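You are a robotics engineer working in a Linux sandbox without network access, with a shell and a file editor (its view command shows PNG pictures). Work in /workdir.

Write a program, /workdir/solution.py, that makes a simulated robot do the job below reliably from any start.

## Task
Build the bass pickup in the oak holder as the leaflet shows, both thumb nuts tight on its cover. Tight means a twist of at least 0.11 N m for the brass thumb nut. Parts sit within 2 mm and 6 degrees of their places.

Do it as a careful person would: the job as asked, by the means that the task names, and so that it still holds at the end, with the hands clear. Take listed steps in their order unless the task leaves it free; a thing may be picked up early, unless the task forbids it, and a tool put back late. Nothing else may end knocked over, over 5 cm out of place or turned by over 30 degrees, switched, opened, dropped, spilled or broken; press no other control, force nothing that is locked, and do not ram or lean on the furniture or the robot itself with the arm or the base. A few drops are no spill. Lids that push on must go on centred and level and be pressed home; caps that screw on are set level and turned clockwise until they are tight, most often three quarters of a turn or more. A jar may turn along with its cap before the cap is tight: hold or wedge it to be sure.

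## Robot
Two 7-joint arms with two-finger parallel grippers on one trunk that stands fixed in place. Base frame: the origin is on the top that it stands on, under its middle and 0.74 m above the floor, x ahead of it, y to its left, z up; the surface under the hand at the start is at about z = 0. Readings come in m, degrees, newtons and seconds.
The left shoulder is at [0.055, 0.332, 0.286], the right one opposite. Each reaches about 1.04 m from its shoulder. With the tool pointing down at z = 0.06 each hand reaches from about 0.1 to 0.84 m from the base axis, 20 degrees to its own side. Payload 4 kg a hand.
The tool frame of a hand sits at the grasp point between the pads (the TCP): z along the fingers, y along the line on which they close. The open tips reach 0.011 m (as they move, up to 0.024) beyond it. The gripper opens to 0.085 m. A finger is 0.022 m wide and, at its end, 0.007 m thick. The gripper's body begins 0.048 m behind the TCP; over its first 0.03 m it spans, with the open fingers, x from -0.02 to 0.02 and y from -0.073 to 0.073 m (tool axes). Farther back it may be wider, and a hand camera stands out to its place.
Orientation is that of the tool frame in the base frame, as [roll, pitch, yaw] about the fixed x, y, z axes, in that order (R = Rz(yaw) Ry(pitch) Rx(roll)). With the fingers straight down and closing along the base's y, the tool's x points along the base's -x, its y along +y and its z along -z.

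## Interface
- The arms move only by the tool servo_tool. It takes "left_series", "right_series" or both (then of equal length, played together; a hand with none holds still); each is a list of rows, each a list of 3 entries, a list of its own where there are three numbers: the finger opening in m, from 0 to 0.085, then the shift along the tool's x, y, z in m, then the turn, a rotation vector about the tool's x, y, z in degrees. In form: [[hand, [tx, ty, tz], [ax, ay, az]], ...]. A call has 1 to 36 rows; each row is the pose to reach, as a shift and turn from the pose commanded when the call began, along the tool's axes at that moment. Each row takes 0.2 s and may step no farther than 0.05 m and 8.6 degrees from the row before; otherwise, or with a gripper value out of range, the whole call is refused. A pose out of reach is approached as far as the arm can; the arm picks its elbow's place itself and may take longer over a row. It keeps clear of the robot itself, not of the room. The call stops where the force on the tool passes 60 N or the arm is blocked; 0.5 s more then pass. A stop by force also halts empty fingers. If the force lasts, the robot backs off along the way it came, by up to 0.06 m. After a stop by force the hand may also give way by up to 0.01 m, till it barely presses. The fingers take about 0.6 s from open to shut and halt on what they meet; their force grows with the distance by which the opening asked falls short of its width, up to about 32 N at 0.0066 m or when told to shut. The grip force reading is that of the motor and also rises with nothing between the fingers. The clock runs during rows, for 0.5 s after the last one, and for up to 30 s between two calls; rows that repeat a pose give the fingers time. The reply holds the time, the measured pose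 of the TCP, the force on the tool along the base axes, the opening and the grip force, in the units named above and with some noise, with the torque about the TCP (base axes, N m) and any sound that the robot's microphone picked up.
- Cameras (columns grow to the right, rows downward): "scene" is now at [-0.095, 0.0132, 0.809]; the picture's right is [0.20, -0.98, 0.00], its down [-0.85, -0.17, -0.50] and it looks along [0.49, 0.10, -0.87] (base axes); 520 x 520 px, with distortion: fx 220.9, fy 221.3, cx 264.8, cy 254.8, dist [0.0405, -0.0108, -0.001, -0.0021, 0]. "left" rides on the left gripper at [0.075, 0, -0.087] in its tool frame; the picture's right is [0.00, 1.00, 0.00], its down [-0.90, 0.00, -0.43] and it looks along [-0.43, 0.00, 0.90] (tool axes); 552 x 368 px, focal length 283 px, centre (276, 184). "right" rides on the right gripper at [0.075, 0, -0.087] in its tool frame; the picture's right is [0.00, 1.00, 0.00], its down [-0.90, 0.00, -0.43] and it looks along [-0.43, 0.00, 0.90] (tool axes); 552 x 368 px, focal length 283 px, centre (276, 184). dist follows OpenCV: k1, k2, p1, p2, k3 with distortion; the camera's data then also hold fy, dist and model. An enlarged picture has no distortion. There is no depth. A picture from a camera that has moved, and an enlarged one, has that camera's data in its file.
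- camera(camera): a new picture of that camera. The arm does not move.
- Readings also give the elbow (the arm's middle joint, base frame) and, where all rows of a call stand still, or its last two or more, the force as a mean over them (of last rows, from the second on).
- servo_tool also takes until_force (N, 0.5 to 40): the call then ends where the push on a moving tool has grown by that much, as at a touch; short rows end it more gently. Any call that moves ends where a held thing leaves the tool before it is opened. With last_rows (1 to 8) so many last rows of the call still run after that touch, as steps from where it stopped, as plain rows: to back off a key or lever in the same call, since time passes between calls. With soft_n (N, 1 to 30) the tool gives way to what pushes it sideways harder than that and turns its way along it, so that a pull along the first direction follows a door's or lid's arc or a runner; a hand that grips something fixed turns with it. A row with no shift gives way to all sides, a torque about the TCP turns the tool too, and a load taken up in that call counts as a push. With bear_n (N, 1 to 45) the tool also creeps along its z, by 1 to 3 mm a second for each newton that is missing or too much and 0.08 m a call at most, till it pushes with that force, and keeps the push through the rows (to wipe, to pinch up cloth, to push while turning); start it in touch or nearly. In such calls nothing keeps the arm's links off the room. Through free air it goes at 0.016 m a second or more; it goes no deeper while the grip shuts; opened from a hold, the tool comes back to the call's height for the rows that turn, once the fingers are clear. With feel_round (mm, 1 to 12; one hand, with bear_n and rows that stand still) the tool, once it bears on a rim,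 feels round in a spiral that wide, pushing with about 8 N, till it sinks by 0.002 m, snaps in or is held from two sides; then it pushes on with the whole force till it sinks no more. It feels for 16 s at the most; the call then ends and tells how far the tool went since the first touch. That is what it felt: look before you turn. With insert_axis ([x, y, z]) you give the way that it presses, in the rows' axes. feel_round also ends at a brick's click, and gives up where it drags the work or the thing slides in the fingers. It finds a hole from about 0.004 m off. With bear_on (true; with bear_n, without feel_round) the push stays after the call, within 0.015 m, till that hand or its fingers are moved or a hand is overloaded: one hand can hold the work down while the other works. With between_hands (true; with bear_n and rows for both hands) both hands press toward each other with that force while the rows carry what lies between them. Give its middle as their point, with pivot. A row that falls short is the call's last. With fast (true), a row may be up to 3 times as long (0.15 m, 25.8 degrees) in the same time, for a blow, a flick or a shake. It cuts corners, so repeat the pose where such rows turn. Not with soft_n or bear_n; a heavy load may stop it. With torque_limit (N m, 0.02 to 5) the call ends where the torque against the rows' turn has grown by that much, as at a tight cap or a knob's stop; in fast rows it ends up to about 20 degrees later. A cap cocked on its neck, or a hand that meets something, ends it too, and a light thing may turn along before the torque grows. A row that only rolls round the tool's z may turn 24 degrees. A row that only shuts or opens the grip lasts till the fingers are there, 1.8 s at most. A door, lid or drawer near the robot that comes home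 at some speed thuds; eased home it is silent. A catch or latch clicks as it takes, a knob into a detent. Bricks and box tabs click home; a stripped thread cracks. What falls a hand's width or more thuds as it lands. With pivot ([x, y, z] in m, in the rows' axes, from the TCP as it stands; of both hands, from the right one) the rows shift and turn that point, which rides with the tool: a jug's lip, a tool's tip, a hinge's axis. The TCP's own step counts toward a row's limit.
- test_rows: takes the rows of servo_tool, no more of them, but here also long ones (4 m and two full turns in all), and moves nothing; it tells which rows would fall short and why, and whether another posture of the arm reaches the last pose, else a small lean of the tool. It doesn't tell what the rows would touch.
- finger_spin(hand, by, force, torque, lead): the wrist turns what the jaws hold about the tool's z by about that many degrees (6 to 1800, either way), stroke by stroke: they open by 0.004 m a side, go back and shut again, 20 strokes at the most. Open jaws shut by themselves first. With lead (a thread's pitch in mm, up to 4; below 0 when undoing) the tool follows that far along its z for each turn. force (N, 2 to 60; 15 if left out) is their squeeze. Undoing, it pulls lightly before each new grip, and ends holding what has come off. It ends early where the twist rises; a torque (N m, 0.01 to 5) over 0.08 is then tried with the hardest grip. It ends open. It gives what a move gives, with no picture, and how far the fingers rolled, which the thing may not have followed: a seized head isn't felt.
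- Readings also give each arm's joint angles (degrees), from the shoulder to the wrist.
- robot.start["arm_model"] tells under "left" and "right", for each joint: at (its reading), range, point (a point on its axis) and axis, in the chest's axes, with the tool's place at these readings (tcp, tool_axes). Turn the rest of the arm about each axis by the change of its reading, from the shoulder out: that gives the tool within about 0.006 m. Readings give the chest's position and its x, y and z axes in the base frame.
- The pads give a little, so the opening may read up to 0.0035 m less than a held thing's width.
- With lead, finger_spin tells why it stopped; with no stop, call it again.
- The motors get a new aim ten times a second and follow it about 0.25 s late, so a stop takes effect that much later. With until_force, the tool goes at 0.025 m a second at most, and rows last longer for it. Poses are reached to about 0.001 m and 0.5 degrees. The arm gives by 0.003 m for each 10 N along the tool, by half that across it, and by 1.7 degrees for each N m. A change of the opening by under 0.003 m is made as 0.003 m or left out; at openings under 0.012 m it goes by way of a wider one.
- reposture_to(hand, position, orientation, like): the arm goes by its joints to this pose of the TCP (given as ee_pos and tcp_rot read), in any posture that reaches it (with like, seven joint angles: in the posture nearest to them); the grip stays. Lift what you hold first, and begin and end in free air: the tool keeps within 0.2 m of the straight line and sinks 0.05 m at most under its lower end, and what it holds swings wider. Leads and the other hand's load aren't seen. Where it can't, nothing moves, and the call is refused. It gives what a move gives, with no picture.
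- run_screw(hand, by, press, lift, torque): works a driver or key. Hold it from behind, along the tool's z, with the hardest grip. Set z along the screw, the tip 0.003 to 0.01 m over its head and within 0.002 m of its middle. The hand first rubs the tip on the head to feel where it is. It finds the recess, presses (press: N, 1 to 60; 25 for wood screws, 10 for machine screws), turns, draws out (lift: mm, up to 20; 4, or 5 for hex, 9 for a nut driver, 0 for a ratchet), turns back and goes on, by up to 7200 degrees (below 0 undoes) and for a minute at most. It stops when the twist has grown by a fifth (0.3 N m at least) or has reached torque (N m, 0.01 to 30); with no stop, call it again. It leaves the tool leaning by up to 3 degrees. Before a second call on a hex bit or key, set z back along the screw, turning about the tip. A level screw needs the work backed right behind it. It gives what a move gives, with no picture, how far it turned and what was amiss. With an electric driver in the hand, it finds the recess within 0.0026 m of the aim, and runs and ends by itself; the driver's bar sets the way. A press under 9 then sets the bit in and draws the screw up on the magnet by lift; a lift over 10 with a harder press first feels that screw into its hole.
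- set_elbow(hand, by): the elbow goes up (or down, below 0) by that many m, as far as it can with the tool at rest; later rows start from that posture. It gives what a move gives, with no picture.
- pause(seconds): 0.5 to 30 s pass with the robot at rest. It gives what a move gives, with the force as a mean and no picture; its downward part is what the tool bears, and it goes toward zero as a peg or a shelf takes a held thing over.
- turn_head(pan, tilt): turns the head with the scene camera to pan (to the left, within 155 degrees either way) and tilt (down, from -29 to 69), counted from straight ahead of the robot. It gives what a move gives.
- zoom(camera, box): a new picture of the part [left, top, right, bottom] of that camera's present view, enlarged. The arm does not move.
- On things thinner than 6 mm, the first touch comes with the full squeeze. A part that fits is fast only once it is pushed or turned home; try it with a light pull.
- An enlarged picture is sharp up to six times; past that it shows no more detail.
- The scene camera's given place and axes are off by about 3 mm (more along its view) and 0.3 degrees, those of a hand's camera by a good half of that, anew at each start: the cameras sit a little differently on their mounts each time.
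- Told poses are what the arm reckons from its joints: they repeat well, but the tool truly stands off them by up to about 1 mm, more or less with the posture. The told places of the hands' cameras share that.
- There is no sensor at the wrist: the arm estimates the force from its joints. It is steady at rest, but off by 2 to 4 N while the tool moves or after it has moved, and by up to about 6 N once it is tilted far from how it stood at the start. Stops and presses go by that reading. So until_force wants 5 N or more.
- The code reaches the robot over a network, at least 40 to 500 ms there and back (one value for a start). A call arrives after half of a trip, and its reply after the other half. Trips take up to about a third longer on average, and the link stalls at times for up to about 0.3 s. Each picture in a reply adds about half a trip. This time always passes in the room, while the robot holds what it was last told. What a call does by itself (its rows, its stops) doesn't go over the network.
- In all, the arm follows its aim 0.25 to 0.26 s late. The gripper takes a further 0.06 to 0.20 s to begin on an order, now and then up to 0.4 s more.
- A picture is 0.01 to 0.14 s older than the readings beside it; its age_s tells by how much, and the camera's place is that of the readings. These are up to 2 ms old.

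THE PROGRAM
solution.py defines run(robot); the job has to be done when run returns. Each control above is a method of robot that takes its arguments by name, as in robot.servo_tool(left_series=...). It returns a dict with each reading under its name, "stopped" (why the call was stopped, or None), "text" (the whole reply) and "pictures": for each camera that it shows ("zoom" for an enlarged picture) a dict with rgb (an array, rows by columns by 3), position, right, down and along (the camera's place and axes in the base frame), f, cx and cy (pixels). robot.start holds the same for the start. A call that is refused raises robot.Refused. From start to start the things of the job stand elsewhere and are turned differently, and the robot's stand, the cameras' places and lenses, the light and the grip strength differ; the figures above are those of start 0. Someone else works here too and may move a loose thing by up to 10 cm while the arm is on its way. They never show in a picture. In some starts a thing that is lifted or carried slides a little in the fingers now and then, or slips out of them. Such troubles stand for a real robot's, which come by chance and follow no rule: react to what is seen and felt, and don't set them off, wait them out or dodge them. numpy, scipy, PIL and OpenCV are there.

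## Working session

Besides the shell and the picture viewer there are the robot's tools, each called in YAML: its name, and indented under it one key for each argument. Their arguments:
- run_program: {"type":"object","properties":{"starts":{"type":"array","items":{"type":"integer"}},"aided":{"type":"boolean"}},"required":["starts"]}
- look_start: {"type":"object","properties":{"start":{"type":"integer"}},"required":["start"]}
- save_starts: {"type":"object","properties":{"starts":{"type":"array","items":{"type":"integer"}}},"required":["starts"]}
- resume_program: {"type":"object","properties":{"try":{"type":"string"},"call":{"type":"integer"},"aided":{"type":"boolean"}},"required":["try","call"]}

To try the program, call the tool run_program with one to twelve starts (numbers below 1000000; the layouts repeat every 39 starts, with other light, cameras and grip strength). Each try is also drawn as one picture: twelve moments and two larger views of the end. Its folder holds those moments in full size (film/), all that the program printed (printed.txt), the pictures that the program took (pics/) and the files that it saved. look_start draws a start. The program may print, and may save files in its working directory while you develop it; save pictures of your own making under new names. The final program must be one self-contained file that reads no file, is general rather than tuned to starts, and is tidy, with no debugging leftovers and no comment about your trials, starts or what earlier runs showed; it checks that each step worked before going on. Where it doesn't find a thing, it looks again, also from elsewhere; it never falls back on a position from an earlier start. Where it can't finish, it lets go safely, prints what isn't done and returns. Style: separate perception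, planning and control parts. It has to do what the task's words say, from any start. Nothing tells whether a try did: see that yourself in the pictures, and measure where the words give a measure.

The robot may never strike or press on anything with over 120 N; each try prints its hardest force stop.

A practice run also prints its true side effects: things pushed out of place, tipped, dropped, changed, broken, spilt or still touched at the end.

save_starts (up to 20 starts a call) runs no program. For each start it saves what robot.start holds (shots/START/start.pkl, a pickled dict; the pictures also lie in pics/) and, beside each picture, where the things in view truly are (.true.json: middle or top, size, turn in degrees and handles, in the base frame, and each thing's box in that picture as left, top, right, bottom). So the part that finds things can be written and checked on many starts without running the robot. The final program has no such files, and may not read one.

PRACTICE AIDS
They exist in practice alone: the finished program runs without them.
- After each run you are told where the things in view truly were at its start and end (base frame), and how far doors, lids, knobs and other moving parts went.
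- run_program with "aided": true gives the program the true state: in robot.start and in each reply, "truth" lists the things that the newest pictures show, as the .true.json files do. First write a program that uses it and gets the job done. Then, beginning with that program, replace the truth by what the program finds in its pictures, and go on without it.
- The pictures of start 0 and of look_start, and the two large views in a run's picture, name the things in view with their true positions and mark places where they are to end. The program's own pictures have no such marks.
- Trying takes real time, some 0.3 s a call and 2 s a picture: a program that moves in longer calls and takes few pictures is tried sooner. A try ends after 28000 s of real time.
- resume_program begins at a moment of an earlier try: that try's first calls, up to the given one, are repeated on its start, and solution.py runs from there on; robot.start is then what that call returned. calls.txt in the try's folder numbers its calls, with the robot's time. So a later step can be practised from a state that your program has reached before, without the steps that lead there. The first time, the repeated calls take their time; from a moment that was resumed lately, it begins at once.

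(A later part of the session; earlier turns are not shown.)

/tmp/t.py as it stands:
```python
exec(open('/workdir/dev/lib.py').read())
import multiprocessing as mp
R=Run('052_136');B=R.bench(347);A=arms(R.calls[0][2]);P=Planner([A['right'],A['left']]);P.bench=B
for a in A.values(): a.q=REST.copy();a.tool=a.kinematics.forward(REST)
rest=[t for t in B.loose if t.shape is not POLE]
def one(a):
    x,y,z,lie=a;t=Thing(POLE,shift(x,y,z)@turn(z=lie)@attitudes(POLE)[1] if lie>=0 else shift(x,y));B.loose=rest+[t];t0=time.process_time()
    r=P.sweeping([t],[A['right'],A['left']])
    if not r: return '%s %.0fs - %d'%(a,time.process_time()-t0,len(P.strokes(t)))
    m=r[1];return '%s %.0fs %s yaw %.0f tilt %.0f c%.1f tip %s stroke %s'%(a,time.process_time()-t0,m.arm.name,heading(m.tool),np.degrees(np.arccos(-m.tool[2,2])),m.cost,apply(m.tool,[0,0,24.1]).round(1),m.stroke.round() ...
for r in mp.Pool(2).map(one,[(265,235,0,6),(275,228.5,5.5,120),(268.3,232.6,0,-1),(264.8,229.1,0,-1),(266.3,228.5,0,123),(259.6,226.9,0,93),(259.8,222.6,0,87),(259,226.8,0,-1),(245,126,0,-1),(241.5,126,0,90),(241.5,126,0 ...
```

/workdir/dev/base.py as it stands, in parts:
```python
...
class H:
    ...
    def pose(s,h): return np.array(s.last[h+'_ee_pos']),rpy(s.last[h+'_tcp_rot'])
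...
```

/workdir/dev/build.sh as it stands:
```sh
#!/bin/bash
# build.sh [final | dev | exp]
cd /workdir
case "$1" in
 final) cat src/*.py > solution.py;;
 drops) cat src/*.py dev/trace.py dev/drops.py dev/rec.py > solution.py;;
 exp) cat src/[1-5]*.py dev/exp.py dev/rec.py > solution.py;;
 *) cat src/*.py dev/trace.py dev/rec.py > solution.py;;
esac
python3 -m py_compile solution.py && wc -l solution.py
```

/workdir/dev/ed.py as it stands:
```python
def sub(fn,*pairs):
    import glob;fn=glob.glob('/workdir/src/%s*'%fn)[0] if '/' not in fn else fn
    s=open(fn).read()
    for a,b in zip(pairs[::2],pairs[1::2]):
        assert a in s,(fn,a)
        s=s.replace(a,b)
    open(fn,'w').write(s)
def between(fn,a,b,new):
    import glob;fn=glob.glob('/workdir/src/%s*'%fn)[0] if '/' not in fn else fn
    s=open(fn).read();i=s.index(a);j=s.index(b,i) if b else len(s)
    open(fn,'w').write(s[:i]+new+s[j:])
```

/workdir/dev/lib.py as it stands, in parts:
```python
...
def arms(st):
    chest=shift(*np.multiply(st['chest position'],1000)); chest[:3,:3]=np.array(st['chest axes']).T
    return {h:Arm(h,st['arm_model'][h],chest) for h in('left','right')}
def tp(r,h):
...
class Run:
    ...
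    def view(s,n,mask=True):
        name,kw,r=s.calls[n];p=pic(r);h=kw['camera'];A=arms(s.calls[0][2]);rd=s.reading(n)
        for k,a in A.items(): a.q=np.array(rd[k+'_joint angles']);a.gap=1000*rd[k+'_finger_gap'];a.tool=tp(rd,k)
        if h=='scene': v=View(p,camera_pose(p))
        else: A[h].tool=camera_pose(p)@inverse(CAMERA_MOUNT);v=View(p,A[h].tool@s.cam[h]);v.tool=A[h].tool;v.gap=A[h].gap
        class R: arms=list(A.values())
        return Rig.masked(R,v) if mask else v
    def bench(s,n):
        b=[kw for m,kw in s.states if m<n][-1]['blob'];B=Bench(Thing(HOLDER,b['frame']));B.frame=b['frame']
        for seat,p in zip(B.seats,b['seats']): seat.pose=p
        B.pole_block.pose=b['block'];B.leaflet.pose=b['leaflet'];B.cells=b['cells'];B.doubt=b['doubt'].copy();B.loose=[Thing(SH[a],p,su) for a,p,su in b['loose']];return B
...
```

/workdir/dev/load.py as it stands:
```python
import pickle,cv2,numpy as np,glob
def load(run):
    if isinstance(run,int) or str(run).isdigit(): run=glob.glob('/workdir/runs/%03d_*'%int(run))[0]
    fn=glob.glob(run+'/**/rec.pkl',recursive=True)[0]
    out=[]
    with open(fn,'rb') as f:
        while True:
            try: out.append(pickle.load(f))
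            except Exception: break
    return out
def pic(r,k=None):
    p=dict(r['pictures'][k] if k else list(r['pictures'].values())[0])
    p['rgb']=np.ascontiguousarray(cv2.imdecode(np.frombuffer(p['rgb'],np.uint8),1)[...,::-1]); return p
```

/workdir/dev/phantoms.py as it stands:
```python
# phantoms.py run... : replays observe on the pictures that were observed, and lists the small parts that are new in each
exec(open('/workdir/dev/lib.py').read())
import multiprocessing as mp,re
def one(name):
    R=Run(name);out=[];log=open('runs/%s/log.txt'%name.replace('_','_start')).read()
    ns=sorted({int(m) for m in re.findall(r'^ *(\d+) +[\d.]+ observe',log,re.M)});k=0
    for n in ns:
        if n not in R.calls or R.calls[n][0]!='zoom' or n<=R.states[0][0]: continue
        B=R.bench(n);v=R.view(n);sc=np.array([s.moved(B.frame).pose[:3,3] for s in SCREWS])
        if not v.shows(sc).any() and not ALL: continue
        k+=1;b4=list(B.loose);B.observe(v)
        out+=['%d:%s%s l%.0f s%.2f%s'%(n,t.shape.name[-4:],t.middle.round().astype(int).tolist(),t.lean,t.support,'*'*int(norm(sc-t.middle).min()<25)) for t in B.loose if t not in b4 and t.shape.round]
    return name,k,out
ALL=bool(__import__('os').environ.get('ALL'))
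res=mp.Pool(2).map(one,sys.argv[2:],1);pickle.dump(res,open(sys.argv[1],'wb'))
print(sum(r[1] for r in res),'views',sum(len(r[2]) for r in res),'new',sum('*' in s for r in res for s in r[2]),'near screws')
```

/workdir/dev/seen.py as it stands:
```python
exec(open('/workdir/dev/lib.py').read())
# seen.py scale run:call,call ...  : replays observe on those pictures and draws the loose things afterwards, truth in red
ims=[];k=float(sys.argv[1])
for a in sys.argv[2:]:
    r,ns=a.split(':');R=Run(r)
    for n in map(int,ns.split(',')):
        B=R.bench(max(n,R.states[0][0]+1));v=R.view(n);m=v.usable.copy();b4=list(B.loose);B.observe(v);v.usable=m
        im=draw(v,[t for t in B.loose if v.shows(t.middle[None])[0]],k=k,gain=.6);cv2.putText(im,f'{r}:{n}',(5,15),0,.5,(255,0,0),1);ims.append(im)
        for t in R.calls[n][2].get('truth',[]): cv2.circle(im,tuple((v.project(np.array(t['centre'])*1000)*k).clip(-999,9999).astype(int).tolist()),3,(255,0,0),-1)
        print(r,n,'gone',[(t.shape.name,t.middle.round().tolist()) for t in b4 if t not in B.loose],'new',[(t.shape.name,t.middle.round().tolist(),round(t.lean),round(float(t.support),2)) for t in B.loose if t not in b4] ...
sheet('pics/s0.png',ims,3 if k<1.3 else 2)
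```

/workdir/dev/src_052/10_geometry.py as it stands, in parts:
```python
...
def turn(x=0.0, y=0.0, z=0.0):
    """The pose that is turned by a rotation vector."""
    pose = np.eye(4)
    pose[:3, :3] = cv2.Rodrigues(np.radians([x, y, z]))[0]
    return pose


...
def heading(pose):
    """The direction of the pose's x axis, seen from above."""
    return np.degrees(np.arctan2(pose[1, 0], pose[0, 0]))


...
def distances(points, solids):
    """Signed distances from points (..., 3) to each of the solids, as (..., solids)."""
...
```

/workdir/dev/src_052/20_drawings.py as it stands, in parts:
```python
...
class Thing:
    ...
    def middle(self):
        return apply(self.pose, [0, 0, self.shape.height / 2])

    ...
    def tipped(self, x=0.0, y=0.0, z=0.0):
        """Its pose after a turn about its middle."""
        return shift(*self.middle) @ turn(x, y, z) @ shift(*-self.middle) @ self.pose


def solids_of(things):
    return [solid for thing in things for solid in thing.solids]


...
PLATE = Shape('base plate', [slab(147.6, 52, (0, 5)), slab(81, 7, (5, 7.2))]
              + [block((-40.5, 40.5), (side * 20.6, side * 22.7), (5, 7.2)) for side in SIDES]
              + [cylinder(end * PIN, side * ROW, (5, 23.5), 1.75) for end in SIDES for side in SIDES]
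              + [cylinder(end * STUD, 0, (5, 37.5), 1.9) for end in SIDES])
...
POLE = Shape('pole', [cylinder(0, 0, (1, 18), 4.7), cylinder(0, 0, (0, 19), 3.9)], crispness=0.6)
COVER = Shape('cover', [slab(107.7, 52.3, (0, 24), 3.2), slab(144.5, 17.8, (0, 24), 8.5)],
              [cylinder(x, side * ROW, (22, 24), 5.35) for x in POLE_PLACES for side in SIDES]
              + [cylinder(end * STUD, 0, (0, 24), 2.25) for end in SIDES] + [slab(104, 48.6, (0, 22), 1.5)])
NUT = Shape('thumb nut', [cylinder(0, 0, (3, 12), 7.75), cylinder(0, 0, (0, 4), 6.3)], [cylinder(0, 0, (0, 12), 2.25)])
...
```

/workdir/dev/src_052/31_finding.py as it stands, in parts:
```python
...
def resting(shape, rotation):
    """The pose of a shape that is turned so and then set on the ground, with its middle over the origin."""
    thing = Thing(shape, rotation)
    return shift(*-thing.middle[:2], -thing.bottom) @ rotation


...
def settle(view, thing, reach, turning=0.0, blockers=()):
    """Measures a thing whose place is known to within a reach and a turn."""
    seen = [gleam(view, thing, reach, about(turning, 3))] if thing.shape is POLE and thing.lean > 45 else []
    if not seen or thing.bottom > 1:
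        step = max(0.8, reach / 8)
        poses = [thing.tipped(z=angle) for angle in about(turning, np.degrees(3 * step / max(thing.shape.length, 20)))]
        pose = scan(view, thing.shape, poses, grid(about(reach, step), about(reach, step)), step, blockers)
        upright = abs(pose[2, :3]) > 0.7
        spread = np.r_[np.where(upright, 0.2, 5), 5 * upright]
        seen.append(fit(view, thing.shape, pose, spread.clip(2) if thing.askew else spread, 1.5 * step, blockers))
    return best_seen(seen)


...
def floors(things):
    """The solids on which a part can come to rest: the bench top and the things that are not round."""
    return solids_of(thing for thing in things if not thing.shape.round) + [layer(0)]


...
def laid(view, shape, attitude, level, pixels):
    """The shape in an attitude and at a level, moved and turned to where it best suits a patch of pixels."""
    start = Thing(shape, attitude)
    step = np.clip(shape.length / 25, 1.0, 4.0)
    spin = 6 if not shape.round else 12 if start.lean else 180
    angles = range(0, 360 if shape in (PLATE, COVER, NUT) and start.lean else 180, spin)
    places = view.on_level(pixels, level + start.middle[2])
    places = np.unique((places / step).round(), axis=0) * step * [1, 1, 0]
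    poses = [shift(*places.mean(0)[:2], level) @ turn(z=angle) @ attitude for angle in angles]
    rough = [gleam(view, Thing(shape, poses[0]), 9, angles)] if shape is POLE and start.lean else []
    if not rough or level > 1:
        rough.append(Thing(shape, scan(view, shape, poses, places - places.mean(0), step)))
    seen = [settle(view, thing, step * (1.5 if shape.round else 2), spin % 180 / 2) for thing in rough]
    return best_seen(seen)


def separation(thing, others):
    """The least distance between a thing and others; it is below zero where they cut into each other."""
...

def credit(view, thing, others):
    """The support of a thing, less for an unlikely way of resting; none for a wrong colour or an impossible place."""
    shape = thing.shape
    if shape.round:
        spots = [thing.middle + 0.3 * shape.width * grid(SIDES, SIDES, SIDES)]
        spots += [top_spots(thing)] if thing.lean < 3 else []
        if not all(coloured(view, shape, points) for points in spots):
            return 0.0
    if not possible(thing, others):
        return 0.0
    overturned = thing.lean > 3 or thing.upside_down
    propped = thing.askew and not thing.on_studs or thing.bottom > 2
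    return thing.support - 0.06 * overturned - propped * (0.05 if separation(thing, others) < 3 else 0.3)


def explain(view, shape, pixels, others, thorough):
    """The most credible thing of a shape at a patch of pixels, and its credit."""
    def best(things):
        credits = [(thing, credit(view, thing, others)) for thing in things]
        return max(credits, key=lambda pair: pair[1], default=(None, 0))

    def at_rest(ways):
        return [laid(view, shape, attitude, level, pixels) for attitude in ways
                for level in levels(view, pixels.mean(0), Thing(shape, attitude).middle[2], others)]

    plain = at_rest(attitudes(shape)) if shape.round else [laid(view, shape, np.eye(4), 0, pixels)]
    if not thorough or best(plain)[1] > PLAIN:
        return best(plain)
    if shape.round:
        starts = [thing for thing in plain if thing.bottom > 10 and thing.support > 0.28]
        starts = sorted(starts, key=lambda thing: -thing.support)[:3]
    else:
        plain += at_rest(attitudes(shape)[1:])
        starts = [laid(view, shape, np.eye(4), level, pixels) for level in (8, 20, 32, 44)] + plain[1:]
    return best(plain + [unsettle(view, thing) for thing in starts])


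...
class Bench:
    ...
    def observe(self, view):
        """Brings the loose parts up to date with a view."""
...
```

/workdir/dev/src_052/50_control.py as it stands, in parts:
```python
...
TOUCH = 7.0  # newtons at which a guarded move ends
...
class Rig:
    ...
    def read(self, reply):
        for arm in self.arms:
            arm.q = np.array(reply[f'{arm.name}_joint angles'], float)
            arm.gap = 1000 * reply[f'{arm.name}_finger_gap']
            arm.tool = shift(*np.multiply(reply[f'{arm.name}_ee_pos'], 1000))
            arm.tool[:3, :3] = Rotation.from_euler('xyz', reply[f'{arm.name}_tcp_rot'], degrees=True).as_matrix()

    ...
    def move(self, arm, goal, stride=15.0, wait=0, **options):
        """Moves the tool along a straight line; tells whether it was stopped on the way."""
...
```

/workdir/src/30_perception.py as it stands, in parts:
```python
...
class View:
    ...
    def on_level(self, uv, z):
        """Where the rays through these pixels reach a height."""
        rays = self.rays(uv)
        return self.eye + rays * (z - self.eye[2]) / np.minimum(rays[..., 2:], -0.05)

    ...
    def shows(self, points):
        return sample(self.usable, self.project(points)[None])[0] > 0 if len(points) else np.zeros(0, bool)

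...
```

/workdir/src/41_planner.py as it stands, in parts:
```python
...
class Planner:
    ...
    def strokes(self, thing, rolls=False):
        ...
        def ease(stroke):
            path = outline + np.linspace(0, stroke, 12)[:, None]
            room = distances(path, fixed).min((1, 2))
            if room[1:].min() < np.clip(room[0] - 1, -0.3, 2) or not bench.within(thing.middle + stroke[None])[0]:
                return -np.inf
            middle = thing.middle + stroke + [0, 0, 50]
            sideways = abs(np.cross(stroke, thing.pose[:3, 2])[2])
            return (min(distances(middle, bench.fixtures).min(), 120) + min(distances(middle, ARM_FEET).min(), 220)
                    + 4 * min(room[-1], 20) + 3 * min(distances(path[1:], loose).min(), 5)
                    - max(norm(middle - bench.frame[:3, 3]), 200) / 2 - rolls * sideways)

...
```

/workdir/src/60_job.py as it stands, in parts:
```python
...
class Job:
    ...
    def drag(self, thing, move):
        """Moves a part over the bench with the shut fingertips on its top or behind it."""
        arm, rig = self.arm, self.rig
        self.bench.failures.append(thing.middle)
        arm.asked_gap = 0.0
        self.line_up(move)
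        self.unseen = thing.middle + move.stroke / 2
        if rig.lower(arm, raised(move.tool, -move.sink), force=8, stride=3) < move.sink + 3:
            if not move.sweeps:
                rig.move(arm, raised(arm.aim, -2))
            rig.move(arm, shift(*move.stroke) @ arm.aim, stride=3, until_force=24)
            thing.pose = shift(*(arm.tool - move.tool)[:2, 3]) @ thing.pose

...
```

```bash
cd /workdir && export OMP_NUM_THREADS=1 OPENBLAS_NUM_THREADS=1 && python3 -c "
import pickle
for r in pickle.load(open('/tmp/new.pkl','rb')):
    s=[x for x in r[2] if '*' in x]
    if s: print(r[0],s)
"; cat > /tmp/t3.py <<'EOF'
exec(open('/workdir/dev/lib.py').read())
import re
R0=Run('052_136')
for name,lo,hi in (('054_136',13,204),('052_136',289,345)):
  R=Run(name);log=open('runs/%s/log.txt'%name.replace('_','_start')).read()
  if 0 not in R.calls: R.calls[0]=R0.calls[0]
  R.calls[0]=(R.calls[0][0],R.calls[0][1],dict(R.calls[0][2],arm_model=R0.calls[0][2]['arm_model']))
  out=[]
  for n in sorted({int(m) for m in re.findall(r'^ *(\d+) +[\d.]+ observe',log,re.M)}):
    if not lo<=n<=hi or R.calls[n][0]!='zoom': continue
    B=R.bench(n);v=R.view(n);B.loose=[t for t in B.loose if t.shape is not POLE]
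    if not v.shows(np.array([[280,227,9.]]))[0]: continue
    B.observe(v);out.append('%d:'%n+' '.join('%s h%.0f l%.0f s%.2f'%(t.middle.round().astype(int).tolist(),heading(t.pose),t.lean,t.support) for t in B.loose if t.shape is POLE))
  print(name,' | '.join(out))
EOF
python3 /tmp/t3.py
```

```text
052_128 ['163:pole[341, 379, 9] l90 s0.54*']
054_136 13: | 15:[280, 226, 13] h24 l90 s0.54 | 17:[281, 227, 10] h24 l90 s0.66 | 34: | 56: | 58: | 60: | 62: | 71: | 73: | 88:[281, 229, 11] h24 l90 s0.55 | 90: | 113:[281, 229, 10] h24 l90 s0.56 | 115: | 130: | 132: | 141: | 148:[280, 227, 10] h30 l90 s0.66 | 150:[278, 226, 9] h30 l90 s0.67 | 168:[279, 228, 9] h30 l90 s0.65 | 170:[279, 227, 10] h30 l90 s0.69 | 183:[280, 227, 10] h30 l90 s0.65 | 185:[278, 227, 9] h30 l90 s0.72 | 202:[280, 227, 9] h30 l90 s0.64 | 204:[278, 226, 9] h30 l90 s0.68
052_136 291: | 333:[275, 228, 9] h123 l90 s0.63 [193, 337, 21] h1 l27 s0.72 | 338: | 343:[278, 149, 33] h0 l9 s0.58 | 345:
```

```bash
cd /workdir && export OMP_NUM_THREADS=1 OPENBLAS_NUM_THREADS=1 && RUNS=$(ls runs | grep -E "^052_" | sed 's/_start/_/' | grep -v 052_136); ALL=1 python3 dev/phantoms.py /tmp/new.pkl $RUNS; ALL=1 SRC=dev/src_052 python3 dev/phantoms.py /tmp/old.pkl $RUNS; python3 -c "
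import pickle
for a,b in zip(pickle.load(open('/tmp/old.pkl','rb')),pickle.load(open('/tmp/new.pkl','rb'))):
    o,n=[x for x in a[2] if x not in b[2]],[x for x in b[2] if x not in a[2]]
    if o or n: print(a[0],'old',o,'new',n)
"
```

```text
271 views 17 new 1 near screws
271 views 16 new 1 near screws
052_139 old [] new ['30:pole[125, -169, 5] l90 s0.57']
```

```bash
cd /workdir && export OMP_NUM_THREADS=1 OPENBLAS_NUM_THREADS=1 && python3 dev/resume.py 052_136 347 "near pole 5" 40
```

```text
2479 solution.py
state at 343 near pole 5
```

resume_program:
  try: "052_start136"
  call: 343

```text
start 136: the program ran to its end; ended at 891 s after 55 calls; force stops 0; side effects: none; picture: runs/055_start136/film.png
truly, at the start (base frame, m): pickup base plate middle [0.164, -0.17, 0.019], turned -151.0 degrees; bar magnet middle [0.416, 0.016, 0.003], turned -93.0 degrees; wound coil middle [0.388, 0.175, 0.007], turned 153.0 degrees; bar magnet middle [0.364, -0.111, 0.003], turned 121.0 degrees; wound coil middle [0.431, 0.392, 0.007], turned -35.0 degrees; steel pole middle [0.353, 0.413, 0.01], turned 157.0 degrees; steel pole middle [0.383, 0.113, 0.01], turned 29.0 degrees; steel pole middle [0.265, 0.234, 0.006], turned 87.0 degrees; steel pole middle [0.313, -0.001, 0.01], turned 6.0 degrees; steel pole middle [0.353, 0.088, 0.01], turned -31.0 degrees; steel pole middle [0.366, -0.017, 0.01], turned -146.0 degrees; pickup cover middle [0.289, -0.093, 0.012], turned -90.0 degrees; pickup leaflet middle [0.561, 0.11, 0.133], turned -93.0 degrees; pole block middle [0.209, 0.342, 0.006], turned -90.0 degrees; burnt valve middle [0.246, -0.301, 0.063], turned -105.0 degrees; output valve middle [0.192, -0.301, 0.063], turned -62.0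 degrees
truly, at the end (base frame, m): pickup base plate middle [0.285, 0.126, 0.035], turned -90.0 degrees; wound coil middle [0.297, 0.126, 0.035], turned 90.0 degrees; wound coil middle [0.273, 0.127, 0.035], turned -90.0 degrees; steel pole middle [0.273, 0.145, 0.037], turned 147.0 degrees; steel pole middle [0.273, 0.127, 0.037], turned 109.0 degrees; steel pole middle [0.272, 0.109, 0.037], turned -170.0 degrees; steel pole middle [0.297, 0.144, 0.037], turned 34.0 degrees; steel pole middle [0.297, 0.108, 0.037], turned 12.0 degrees; steel pole middle [0.273, 0.163, 0.037], turned -57.0 degrees; steel pole middle [0.297, 0.126, 0.037], turned 10.0 degrees; steel pole middle [0.297, 0.162, 0.037], turned -146.0 degrees; pickup cover middle [0.289, -0.093, 0.012], turned -90.0 degrees
undone ['cover', 'right thumb nut', 'left thumb nut'] []
real time 71 cpu 19
```

```bash
cd /workdir && export OMP_NUM_THREADS=1 OPENBLAS_NUM_THREADS=1 && grep "fetching\|observe.*pole\|SETB" runs/055_start136/log.txt | head -24 | sed 's/, /,/g' | cut -c1-160; python3 dev/resume.py 052_136 362 "near pole 5" 40
```

```text
   4   3.9 observe gone [] new ['pole@[278.2,228.6,10.2] h-59 up-0.00 s0.73']
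   4   5.3 fetching [pole@[278.2,228.6,10.2] h-59 up-0.00 s0.73,Move(right [254.1,244.6,28.6] tilt0 yaw-180 gap0 c-0.1 stroke [80.  0.])]
   6   8.0 fetching [pole@[274.3,228.2,10.2] h126 up0.00 s0.68,Move(right [250.3,240.2,31.1] tilt0 yaw-180 gap0 c-0.1 stroke [80.  0.])]
  13   9.5 observe gone ['pole@[354.7,228.3,10.2] h126 up0.00 s0.68'] new []
  17  12.9 observe gone [] new ['pole@[144.7,252.7,4.6] h78 up0.00 s0.91']
  17  13.0 fetching [pole@[144.7,252.7,4.6] h78 up0.00 s0.91,Move(right [141.8,239.3,26.5] tilt-38 yaw-102 gap25 c2.7)]
  23  14.8 fetching [pole@[143.4,251.9,4.6] h78 up0.00 s0.78,Move(right [140.6,238.4,26.5] tilt-38 yaw-102 gap25 c0.3)]
  33  15.8 fetching [pole@[204.7,188.3,9.5] h-0 up1.00 s1.00,Move(right [204.7,188.3,33.2] tilt0 yaw15 gap25 c3.0)]
  38  17.8 fetching [pole@[204.7,187.1,9.5] h-0 up1.00 s0.72,Move(right [204.7,187.1,33.2] tilt0 yaw15 gap25 c0.6)]
2479 solution.py
state at 362 near pole 5
```

```bash
cd /workdir && export OMP_NUM_THREADS=1 OPENBLAS_NUM_THREADS=1 && cat > /tmp/e.py <<'EOF'
exec(open('/workdir/dev/ed.py').read())
sub('41',"""            sideways = abs(np.cross(stroke, thing.pose[:3, 2])[2])
""","""            sideways = abs(np.cross(stroke, thing.pose[:3, 2])[2])
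            aloft = (distances(path - [0, 0, 4], fixed).min((1, 2)) < 0).mean()
""","""/ 2 - rolls * sideways)""","""/ 2 - rolls * sideways - 100 * aloft)""")
sub('60',"stride=3, until_force=24)","stride=2, until_force=TOUCH if move.sweeps else 24)")
EOF
python3 /tmp/e.py; python3 /tmp/t.py; python3 dev/resume.py 052_136 362 "near pole 5" 40
```

```text
(265, 235, 0, 6) 2s right yaw 108 tilt 0 c-0.2 tip [284.1 253.8   1.5] stroke [-76. -25.   0.]
(275, 228.5, 5.5, 120) 1s right yaw -0 tilt 0 c0.6 tip [251.  244.5   4.5] stroke [80. -0.  0.]
(268.3, 232.6, 0, -1) 2s right yaw 18 tilt 0 c-2.0 tip [287.4 251.4   1.5] stroke [-76. -25.   0.]
(264.8, 229.1, 0, -1) 2s right yaw 18 tilt 0 c0.0 tip [283.9 247.9   7. ] stroke [-76. -25.   0.]
(266.3, 228.5, 0, 123) 1s right yaw -0 tilt 0 c3.9 tip [290.3 240.5   7. ] stroke [-80.   0.   0.]
(259.6, 226.9, 0, 93) 1s - 7
(259.8, 222.6, 0, 87) 1s - 6
(259, 226.8, 0, -1) 2s right yaw 18 tilt 0 c0.2 tip [278.1 245.6   7. ] stroke [-43. -14.   0.]
(245, 126, 0, -1) 1s - 8
(241.5, 126, 0, 90) 3s right yaw -0 tilt 0 c4.5 tip [229.5 150.    1.5] stroke [ -0. -80.   0.]
(241.5, 126, 0, -1) 4s right yaw 90 tilt 0 c1.4 tip [229.5 150.    4.5] stroke [ -0. -80.   0.]
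(300, 420, 0, 30) 2s right yaw -126 tilt 20 c0.3 tip [284.3 439.2   5.3] stroke [ 65. -47.   0.]
2480 solution.py
state at 362 near pole 5
```

resume_program:
  try: "052_start136"
  call: 362

```text
start 136: the program ran to its end; ended at 1186 s after 148 calls; force stops 0; side effects: none; picture: runs/056_start136/film.png
truly, at the start (base frame, m): pickup base plate middle [0.164, -0.17, 0.019], turned -151.0 degrees; bar magnet middle [0.416, 0.016, 0.003], turned -93.0 degrees; wound coil middle [0.388, 0.175, 0.007], turned 153.0 degrees; bar magnet middle [0.364, -0.111, 0.003], turned 121.0 degrees; wound coil middle [0.431, 0.392, 0.007], turned -35.0 degrees; steel pole middle [0.353, 0.413, 0.01], turned 157.0 degrees; steel pole middle [0.383, 0.113, 0.01], turned 29.0 degrees; steel pole middle [0.265, 0.234, 0.006], turned 87.0 degrees; steel pole middle [0.313, -0.001, 0.01], turned 6.0 degrees; steel pole middle [0.353, 0.088, 0.01], turned -31.0 degrees; steel pole middle [0.366, -0.017, 0.01], turned -146.0 degrees; pickup cover middle [0.289, -0.093, 0.012], turned -90.0 degrees; pickup leaflet middle [0.561, 0.11, 0.133], turned -93.0 degrees; pole block middle [0.209, 0.342, 0.006], turned -90.0 degrees; burnt valve middle [0.246, -0.301, 0.063], turned -105.0 degrees; output valve middle [0.192, -0.301, 0.063], turned -62.0 degrees
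truly, at the end (base frame, m): pickup base plate middle [0.285, 0.127, 0.035], turned -90.0 degrees; wound coil middle [0.297, 0.126, 0.035], turned 90.0 degrees; wound coil middle [0.272, 0.127, 0.035], turned -90.0 degrees; steel pole middle [0.273, 0.145, 0.037], turned 147.0 degrees; steel pole middle [0.273, 0.127, 0.037], turned 109.0 degrees; steel pole middle [0.272, 0.109, 0.037], turned -170.0 degrees; steel pole middle [0.297, 0.144, 0.037], turned 34.0 degrees; steel pole middle [0.297, 0.108, 0.037], turned 12.0 degrees; steel pole middle [0.273, 0.163, 0.037], turned -102.0 degrees; steel pole middle [0.297, 0.126, 0.037], turned 10.0 degrees; steel pole middle [0.297, 0.162, 0.037], turned -146.0 degrees; pickup cover middle [0.289, -0.093, 0.012], turned -90.0 degrees
undone ['cover', 'right thumb nut', 'left thumb nut'] ['2 the pole has gone from its place', '19 no pole is to be found', '41 no pole is to be found', '50 the pole has gone from its place']
real time 225 cpu 85
```

```bash
cd /workdir && export OMP_NUM_THREADS=1 OPENBLAS_NUM_THREADS=1 && grep "fetching\|observe.*pole\|SETB" runs/056_start136/log.txt | head -24 | sed 's/, /,/g' | cut -c1-160; python3 dev/resume.py 052_136 428 "near pole 5" 40
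```

```text
   0   0.6 fetching [pole@[268.3,232.6,9.5] h0 up1.00 s0.52,Move(right [268.3,232.6,33.2] tilt0 yaw90 gap25 c3.9)]
   2   2.3 observe gone ['pole@[268.3,232.6,9.5] h0 up1.00 s0.52'] new []
   2   2.3 !! SETBACK near pole 5 the pole has gone from its place
  19  12.2 !! SETBACK near pole 5 no pole is to be found
  41  23.8 !! SETBACK near pole 5 no pole is to be found
  48  28.5 observe gone [] new ['pole@[258.3,226.7,9.5] h-0 up1.00 s0.43']
  48  29.5 fetching [pole@[258.3,226.7,9.5] h-0 up1.00 s0.43,Move(right [258.3,232.7,33.2] tilt0 yaw90 gap18 c5.7)]
  50  31.2 observe gone ['pole@[258.3,226.7,9.5] h-0 up1.00 s0.43'] new []
  50  31.2 !! SETBACK near pole 5 the pole has gone from its place
  57  36.0 observe gone [] new ['pole@[264.6,224.0,4.6] h123 up0.00 s0.53']
  57  37.4 fetching [pole@[264.6,224.0,4.6] h123 up0.00 s0.53,Move(right [265.2,226.0,35.7] tilt20 yaw75 gap0 c3.1 stroke [-0. 35.])]
  59  40.2 fetching [pole@[266.1,226.7,4.6] h126 up0.00 s0.46,Move(right [266.7,228.8,35.7] tilt20 yaw75 gap0 c2.0 stroke [-33.  11.])]
  67  41.4 observe gone ['pole@[232.9,237.7,4.6] h126 up0.00 s0.46'] new ['pole@[261.1,227.8,4.6] h90 up0.00 s0.84']
  71  45.8 fetching [pole@[261.2,227.4,4.6] h90 up0.00 s0.85,Move(right [261.8,229.5,35.7] tilt20 yaw75 gap0 c2.4 stroke [22. 67.])]
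  73  47.4 fetching [pole@[260.5,228.0,4.6] h90 up0.00 s0.77,Move(right [261.1,230.0,35.7] tilt20 yaw75 gap0 c2.0 stroke [22. 67.])]
  81  48.7 observe gone ['pole@[282.4,294.4,4.6] h90 up0.00 s0.77'] new []
  83  49.9 observe gone [] new ['pole@[262.8,225.9,4.6] h105 up0.00 s0.61']
  85  52.5 fetching [pole@[265.4,227.8,4.6] h105 up0.00 s0.53,Move(right [289.4,239.8,31.1] tilt0 yaw-180 gap0 c3.6 stroke [-80.  -0.])]
  87  55.8 fetching [pole@[266.6,229.7,4.6] h108 up0.00 s0.68,Move(right [290.6,245.7,25.6] tilt0 yaw-180 gap0 c1.1 stroke [-80.  -0.])]
  94  57.6 observe gone ['pole@[186.4,229.8,4.6] h108 up0.00 s0.68'] new ['pole@[242.7,226.9,4.6] h84 up0.00 s0.64']
  94  60.5 fetching [pole@[242.7,226.9,4.6] h84 up0.00 s0.64,Move(right [259.7,244.2,25.6] tilt0 yaw-144 gap0 c-5.6 stroke [-36. -26.])]
  96  65.7 fetching [pole@[242.7,226.9,4.6] h87 up0.00 s0.49,Move(right [259.7,244.2,25.6] tilt0 yaw-144 gap0 c-6.0 stroke [-36. -26.])]
 103  68.1 observe gone ['pole@[206.4,200.5,4.6] h87 up0.00 s0.49'] new ['pole@[213.8,205.4,4.6] h126 up0.00 s0.88']
 103  70.7 fetching [pole@[213.8,205.4,4.6] h126 up0.00 s0.88,Move(right [221.2,228.2,25.6] tilt0 yaw-108 gap0 c-6.2 stroke [-25. -76.])]
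2480 solution.py
state at 428 near pole 5
```

```bash
cd /workdir && export OMP_NUM_THREADS=1 OPENBLAS_NUM_THREADS=1 && cp -r src dev/src_056 && cat > /tmp/e.py <<'EOF'
exec(open('/workdir/dev/ed.py').read())
sub('31',"if not seen or thing.bottom > 1:","if not seen or thing.bottom > 1 or thing.askew:",
"    angles = range(0, 360 if shape in (PLATE, COVER, NUT) and start.lean else 180, spin)\n",
"    angles = range(0, 360 if start.askew or shape in (COVER, NUT) and start.lean else 180, spin)\n",
"if not rough or level > 1:","if not rough or level > 1 or start.askew:",
"""        starts = sorted(starts, key=lambda thing: -thing.support)[:3]
""","""        starts = sorted(starts, key=lambda thing: -thing.support)[:3]
        if -5 < distances(view.on_level(pixels.mean(0), 9), solids_of(others)).min() < 16:  # it may lean on a wall
            starts.append(laid(view, shape, resting(shape, turn(y=55)), 0, pixels))
            plain += starts[-1:]
""")
EOF
python3 /tmp/e.py; cat > /tmp/t3.py <<'EOF'
exec(open('/workdir/dev/lib.py').read())
import re,multiprocessing as mp
R=Run('052_136');log=open('runs/052_start136/log.txt').read()
def one(n):
    B=R.bench(n);v=R.view(n);B.loose=[t for t in B.loose if t.shape is not POLE]
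    if not v.shows(np.array([[265,227,9.]]))[0]: return ''
    t0=time.process_time();B.observe(v);up=lambda t:t.pose[:3,2]*np.sign(t.pose[2,2]+1e-9)
    return '%d(%.0fs):'%(n,time.process_time()-t0)+' '.join('%s h%.0f l%.0f s%.2f'%(t.middle.round().astype(int).tolist(),np.degrees(np.arctan2(*up(t)[1::-1])),t.lean,t.support) for t in B.loose if t.shape is POLE)
ns=[n for n in sorted({int(m) for m in re.findall(r'^ *(\d+) +[\d.]+ observe',log,re.M)}) if n>=273 and R.calls[n][0]=='zoom']
print(' | '.join(x.replace(', ',',') for x in mp.Pool(2).map(one,ns,1) if x))
EOF
python3 /tmp/t3.py; echo; SRC=dev/src_056 python3 /tmp/t3.py
```

```text
278(3s):[265,233,5] h0 l90 s0.54 | 281(5s):[262,236,9] h-168 l55 s0.73 | 283(3s):[264,235,5] h9 l90 s0.77 | 291(3s): | 333(4s):[278,229,8] h-59 l80 s0.70 [193,337,21] h-73 l27 s0.72 | 338(5s):[273,231,9] h144 l55 s0.55 | 343(4s):[278,149,33] h179 l9 s0.58 | 345(3s):[273,233,9] h159 l55 s0.69 | 347(4s):[278,229,10] h-58 l90 s0.64 | 349(2s):[275,228,10] h120 l90 s0.77 | 351(3s):[275,229,10] h120 l90 s1.04 | 362(4s):[268,228,7] h102 l37 s0.63 | 364(3s):[267,228,8] h-61 l56 s0.60 | 366(4s):[268,228,9] h-54 l55 s0.55 | 372(3s):[267,228,8] h-61 l56 s0.60 | 374(3s):[267,227,7] h140 l33 s0.58 | 380(3s):[270,228,8] h-51 l69 s0.62 | 385(5s):[268,227,6] h107 l39 s0.81 | 387(6s):[268,228,7] h-59 l89 s0.59 | 391(3s):[270,228,8] h-53 l73 s0.71 | 393(2s): | 397(4s):[267,228,7] h-48 l55 s0.53 | 399(3s): | 404(4s):[268,228,8] h101 l36 s0.60 | 406(4s):[267,227,9] h48 l55 s0.57 | 410(3s): | 412(3s):[267,228,7] h-48 l55 s0.67 | 414(2s): | 418(3s):[270,228,7] h-53 l73 s0.55 | 420(2s):[267,227,5] h126 l90 s0.49 | 428(3s):[260,227,11] h93 l47 s0.74 | 430(2s):[260,226,8] h94 l45 s0.72 | 434(2s):[259,225,12] h93 l57 s0.93 | 436(1s):[260,225,9] h101 l56 s0.84 |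 440(2s):[260,225,5] h84 l90 s0.69 | 442(4s):[260,225,9] h-93 l55 s0.75 | 444(2s):[259,225,11] h87 l57 s0.91 [286,186,27] h108 l90 s0.59 | 449(4s):[258,225,9] h61 l54 s0.73 | 451(5s): | 455(3s):[259,227,9] h85 l54 s0.70 | 457(3s):[259,224,7] h87 l68 s0.86 | 459(5s):[261,228,9] h-165 l55 s0.65 | 461(2s):[260,226,9] h102 l45 s0.63 | 463(3s):[260,227,9] h-171 l0 s0.59 | 465(3s):[260,227,9] h123 l55 s0.75 | 470(4s):[260,226,9] h-93 l35 s0.97 | 474(1s): | 476(3s):[260,225,5] h87 l90 s0.73 | 478(3s):[259,225,11] h87 l57 s0.96 | 483(5s):[260,228,9] h-103 l62 s0.64 | 485(5s):[258,226,8] h57 l55 s0.64 | 489(3s):[259,226,8] h88 l55 s0.73 | 491(3s):[259,225,11] h87 l60 s0.91

278(1s):[265,233,5] h0 l90 s0.54 | 281(3s):[264,236,5] h6 l90 s0.63 | 283(1s):[264,235,5] h9 l90 s0.77 | 291(1s): | 333(2s):[275,228,9] h123 l90 s0.63 [193,337,21] h-73 l27 s0.72 | 338(3s): | 343(3s):[278,149,33] h179 l9 s0.58 | 345(1s): | 347(2s):[278,229,10] h-58 l90 s0.64 | 349(1s):[275,228,10] h120 l90 s0.77 | 351(2s):[275,229,10] h120 l90 s1.04 | 362(2s):[267,227,5] h123 l90 s0.57 | 364(2s): | 366(2s): | 372(2s): | 374(1s):[264,229,9] h85 l0 s0.43 | 380(2s): | 385(2s):[268,233,9] h-83 l0 s0.48 | 387(3s):[269,234,9] h-52 l0 s0.49 | 391(2s): | 393(1s): | 397(3s): | 399(2s): | 404(1s):[268,232,9] h-92 l0 s0.48 | 406(2s):[264,225,5] h123 l90 s0.51 | 410(2s): | 412(2s):[267,230,9] h168 l0 s0.53 | 414(1s): | 418(1s): | 420(1s):[267,227,5] h126 l90 s0.49 | 428(1s):[260,227,5] h90 l90 s0.49 | 430(1s):[260,227,5] h93 l90 s0.58 | 434(1s): | 436(1s):[258,232,9] h138 l0 s0.44 | 440(2s):[260,225,5] h84 l90 s0.69 | 442(2s):[260,223,5] h87 l90 s0.64 | 444(1s):[286,186,27] h108 l90 s0.59 | 449(2s):[262,231,9] h15 l0 s0.50 | 451(2s): | 455(1s):[259,227,5] h84 l90 s0.64 | 457(1s):[260,228,10] h-138 l0 s0.42 | 459(2s): | 461(1s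): | 463(2s):[260,227,9] h-171 l0 s0.59 | 465(1s): | 470(1s):[257,229,10] h121 l0 s0.54 | 474(1s): | 476(2s):[260,225,5] h87 l90 s0.73 | 478(1s): | 483(2s): | 485(3s): | 489(1s):[260,227,5] h87 l90 s0.61 | 491(1s):
```

```bash
cd /workdir && export OMP_NUM_THREADS=1 OPENBLAS_NUM_THREADS=1 && cat > /tmp/e.py <<'EOF'
exec(open('/workdir/dev/ed.py').read())
sub('31',"(0.05 if separation(thing, others) < 3 else 0.3)","(0.05 if held_up(thing, others) else 0.3)",
"def credit(view",'''def held_up(thing, others):
    """Whether something is there to prop a thing up; a round one that leans needs that at its upper half."""
    if not (thing.shape.round and thing.askew and others):
        return separation(thing, others) < 3
    upward = thing.pose[:3, 2] * np.sign(thing.pose[2, 2]) * thing.shape.height / 2
    return distances(thing.middle + np.linspace(0, upward, 3), solids_of(others)).min() < thing.shape.width / 2 + 3


def credit(view''',
"        if -5 < distances(view.on_level(pixels.mean(0), 9), solids_of(others)).min() < 16:  # it may lean on a wall\n",
"        if others and -5 < distances(view.on_level(pixels.mean(0), 9), solids_of(others)).min() < 16:  # by a wall\n")
EOF
python3 /tmp/e.py; python3 /tmp/t3.py | sed 's/([0-9]*s)//g'; RUNS=$(ls runs | grep -E "^052_" | sed 's/_start/_/' | grep -v 052_136); cp /tmp/new.pkl /tmp/old.pkl; time ALL=1 python3 dev/phantoms.py /tmp/new.pkl $RUNS;  python3 -c "
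import pickle
for a,b in zip(pickle.load(open('/tmp/old.pkl','rb')),pickle.load(open('/tmp/new.pkl','rb'))):
    o,n=[x for x in a[2] if x not in b[2]],[x for x in b[2] if x not in a[2]]
    if o or n: print(a[0],'old',o,'new',n)
"
```

```text
278:[265,233,5] h0 l90 s0.54 | 281:[264,236,5] h6 l90 s0.63 | 283:[264,235,5] h9 l90 s0.77 | 291: | 333:[278,229,8] h-59 l80 s0.70 | 338:[273,231,9] h144 l55 s0.55 | 343:[278,149,33] h179 l9 s0.58 | 345:[273,233,9] h159 l55 s0.69 | 347:[278,229,10] h-58 l90 s0.64 | 349:[275,228,10] h120 l90 s0.77 | 351:[275,229,10] h120 l90 s1.04 | 362:[268,228,7] h102 l37 s0.63 | 364:[267,228,8] h-61 l56 s0.60 | 366:[268,228,9] h-54 l55 s0.55 | 372:[267,228,8] h-61 l56 s0.60 | 374:[267,227,7] h140 l33 s0.58 | 380:[270,228,8] h-51 l69 s0.62 | 385:[268,227,6] h107 l39 s0.81 | 387:[268,228,7] h-59 l89 s0.59 | 391:[270,228,8] h-53 l73 s0.71 | 393: | 397:[267,228,7] h-48 l55 s0.53 | 399: | 404:[268,228,8] h101 l36 s0.60 | 406:[267,227,9] h48 l55 s0.57 | 410: | 412:[267,228,7] h-48 l55 s0.67 | 414: | 418:[270,228,7] h-53 l73 s0.55 | 420:[267,227,5] h126 l90 s0.49 | 428:[260,227,5] h90 l90 s0.49 | 430:[260,227,5] h93 l90 s0.58 | 434:[259,225,12] h93 l57 s0.93 | 436:[260,225,9] h101 l56 s0.84 | 440:[260,225,5] h84 l90 s0.69 | 442:[260,225,9] h-93 l55 s0.75 | 444:[259,225,11] h87 l57 s0.91 [286,186,27] h108 l90 s0.59 | 449:[262,231,9] h15 l0 s0.50 | 451: | 455:[259,227,5] h84 l90 s0.64 | 457:[259,224,7] h87 l68 s0.86 | 459: | 461:[259,229,9] h-84 l76 s0.70 | 463:[260,227,9] h-171 l0 s0.59 | 465: | 470:[260,226,9] h-93 l35 s0.97 | 474: | 476:[260,225,5] h87 l90 s0.73 | 478:[259,225,11] h87 l57 s0.96 | 483:[260,228,9] h-103 l62 s0.64 | 485:[259,228,8] h-103 l45 s0.65 | 489:[260,227,5] h87 l90 s0.61 | 491:[259,225,11] h87 l60 s0.91
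271 views 19 new 2 near screws
052_129 old [] new ['238:pole[241, 432, 10] l26 s0.75']
052_131 old ['156:pole[242, 234, 20] l13 s0.73', '156:pole[231, 227, 16] l82 s0.64'] new ['156:pole[231, 227, 16] l82 s0.65']
052_133 old [] new ['364:pole[173, 217, 9] l55 s0.54']
052_135 old [] new ['163:pole[291, 287, 10] l48 s0.55*']
052_139 old ['30:pole[125, -169, 5] l90 s0.57'] new ['30:pole[123, -170, 9] l55 s0.64']
real	6m23.498s
user	11m45.249s
sys	0m6.149s
```

```bash
cd /workdir && export OMP_NUM_THREADS=1 OPENBLAS_NUM_THREADS=1 && cat > /tmp/e.py <<'EOF'
exec(open('/workdir/dev/ed.py').read())
sub('31',"""            starts.append(laid(view, shape, resting(shape, turn(y=55)), 0, pixels))
            plain += starts[-1:]
""","""            plain.append(laid(view, shape, resting(shape, turn(y=55)), 0, pixels))
            starts += [replace(plain[-1], pose=plain[-1].tipped(z=spin)) for spin in (0, 180)]
""")
EOF
python3 /tmp/e.py; python3 /tmp/t3.py | sed 's/([0-9]*s)//g' | tr '|' '\n' | sed -n '12,60p' | tr '\n' '|'; python3 dev/seen.py 0.72 052_129:238 052_133:364 052_135:163 052_139:30 052_128:163 052_131:156 | cut -c1-200
```

```text
 362:[268,228,8] h-36 l39 s0.74 | 364:[267,228,8] h-61 l56 s0.60 | 366:[268,228,9] h-54 l55 s0.55 | 372:[267,228,7] h160 l24 s0.63 | 374:[267,227,7] h140 l33 s0.58 | 380:[270,228,8] h-51 l69 s0.62 | 385:[268,227,6] h107 l39 s0.81 | 387:[268,228,7] h-59 l89 s0.59 | 391:[270,228,8] h-53 l73 s0.71 | 393: | 397:[267,228,7] h-48 l55 s0.53 | 399: | 404:[268,228,8] h-39 l37 s0.62 | 406:[267,227,9] h48 l55 s0.57 | 410: | 412:[267,228,7] h103 l18 s0.79 | 414: | 418:[270,228,7] h-53 l73 s0.55 | 420:[267,227,5] h126 l90 s0.49 | 428:[260,226,10] h-90 l74 s0.56 | 430:[260,228,8] h-92 l65 s0.72 | 434:[259,226,11] h-94 l34 s1.19 | 436:[260,226,9] h-96 l29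 s0.94 | 440:[260,225,5] h84 l90 s0.69 | 442:[260,225,9] h-93 l55 s0.75 | 444:[259,226,11] h-94 l34 s1.39 [286,186,27] h108 l90 s0.59 | 449:[258,225,8] h-96 l34 s0.88 | 451: | 455:[259,227,5] h84 l90 s0.64 | 457:[259,225,7] h-94 l33 s1.10 | 459: | 461:[260,225,7] h-92 l33 s0.68 | 463:[260,227,9] h-171 l0 s0.59 | 465: | 470:[260,226,9] h-93 l35 s0.97 | 474: | 476:[260,225,5] h87 l90 s0.73 | 478:[259,225,11] h-94 l34 s1.32 | 483:[260,228,9] h-103 l62 s0.64 | 485:[258,225,8] h-92 l30 s0.72 | 489:[260,227,5] h87 l90 s0.61 | 491:[259,226,11] h-94 l34 s1.37|052_129 238 gone [] new [('pole', [241.0, 432.0, 10.0], 26, 0.75)]
052_133 364 gone [] new [('pole', [163.0, 217.0, 5.0], 90, 0.88), ('pole', [173.0, 217.0, 9.0], 55, 0.54)]
052_135 163 gone [] new [('pole', [291.0, 287.0, 10.0], 48, 0.55)]
052_139 30 gone [] new [('pole', [123.0, -170.0, 9.0], 55, 0.64)]
052_128 163 gone [] new [('pole', [341.0, 380.0, 10.0], 86, 0.6), ('pole', [328.0, 381.0, 7.0], 45, 0.56)]
052_131 156 gone [] new [('pole', [231.0, 227.0, 16.0], 82, 0.65)]
```

View /workdir/pics/s0.png

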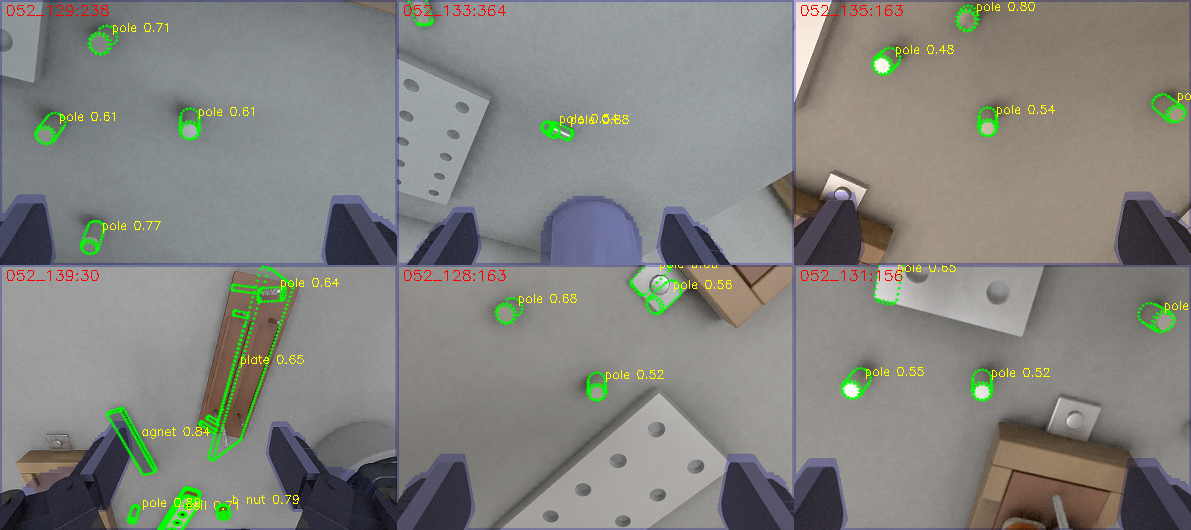

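```bash
cd /workdir && export OMP_NUM_THREADS=1 OPENBLAS_NUM_THREADS=1 && cat > /tmp/e.py <<'EOF'
exec(open('/workdir/dev/ed.py').read())
sub('31',"        if others and -5 < distances(view.on_level(pixels.mean(0), 9), solids_of(others)).min() < 16:  # by a wall\n",
"""        walls = floors(others)[:-1]
        if walls and -5 < distances(view.on_level(pixels.mean(0), 9), walls).min() < 16:  # it may lean against one
""")
EOF
python3 /tmp/e.py; grep "^ *\(2[0-9]\|3[0-9]\) " runs/052_start139/log.txt | grep "fetch\|observe" | sed 's/, /,/g' | cut -c1-200; python3 dev/resume.py 052_136 362 "near pole 5" 40
```

```text
  20  35.8 observe gone [] new []
  21  40.2 observe gone [] new []
  24  40.7 fetching [base plate@[150.3,-109.6,13.7] h78 up-0.64 s0.65,Move(left [178.8,-91.2,70.3] tilt0 yaw-90 gap0 c1.1 stroke [-74.  14.])]
  30  42.6 observe gone [] new []
  30  43.0 fetching [base plate@[150.3,-109.6,13.7] h78 up-0.64 s0.65,Move(left [178.8,-91.2,70.3] tilt0 yaw-90 gap0 c0.0 stroke [-74.  14.])]
  38  44.4 observe gone ['base plate@[76.3,-95.9,13.7] h78 up-0.64 s0.65'] new ['base plate@[141.3,-107.9,19.2] h78 up1.00 s0.63']
  38  44.6 fetching [base plate@[141.3,-107.9,19.2] h78 up1.00 s0.63,Move(left [141.3,-107.9,20.9] tilt0 yaw-102 gap68 c2.6)]
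2492 solution.py
state at 362 near pole 5
```

resume_program:
  try: "052_start136"
  call: 362

```text
start 136: the program ran to its end; ended at 995 s after 66 calls; force stops 0; side effects: none; picture: runs/057_start136/film.png
truly, at the start (base frame, m): pickup base plate middle [0.164, -0.17, 0.019], turned -151.0 degrees; bar magnet middle [0.416, 0.016, 0.003], turned -93.0 degrees; wound coil middle [0.388, 0.175, 0.007], turned 153.0 degrees; bar magnet middle [0.364, -0.111, 0.003], turned 121.0 degrees; wound coil middle [0.431, 0.392, 0.007], turned -35.0 degrees; steel pole middle [0.353, 0.413, 0.01], turned 157.0 degrees; steel pole middle [0.383, 0.113, 0.01], turned 29.0 degrees; steel pole middle [0.265, 0.234, 0.006], turned 87.0 degrees; steel pole middle [0.313, -0.001, 0.01], turned 6.0 degrees; steel pole middle [0.353, 0.088, 0.01], turned -31.0 degrees; steel pole middle [0.366, -0.017, 0.01], turned -146.0 degrees; pickup cover middle [0.289, -0.093, 0.012], turned -90.0 degrees; pickup leaflet middle [0.561, 0.11, 0.133], turned -93.0 degrees; pole block middle [0.209, 0.342, 0.006], turned -90.0 degrees; burnt valve middle [0.246, -0.301, 0.063], turned -105.0 degrees; output valve middle [0.192, -0.301, 0.063], turned -62.0 degrees
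truly, at the end (base frame, m): pickup base plate middle [0.285, 0.126, 0.035], turned -90.0 degrees; wound coil middle [0.297, 0.126, 0.035], turned 90.0 degrees; wound coil middle [0.273, 0.126, 0.035], turned -90.0 degrees; steel pole middle [0.273, 0.145, 0.037], turned 147.0 degrees; steel pole middle [0.273, 0.126, 0.037], turned 110.0 degrees; steel pole middle [0.272, 0.108, 0.037], turned -170.0 degrees; steel pole middle [0.297, 0.144, 0.037], turned 34.0 degrees; steel pole middle [0.297, 0.108, 0.037], turned 12.0 degrees; steel pole middle [0.273, 0.163, 0.037], turned -34.0 degrees; steel pole middle [0.297, 0.126, 0.037], turned 10.0 degrees; steel pole middle [0.297, 0.162, 0.037], turned -146.0 degrees; pickup cover middle [0.289, -0.093, 0.012], turned -90.0 degrees
undone ['cover', 'right thumb nut', 'left thumb nut'] []
real time 114 cpu 49
```

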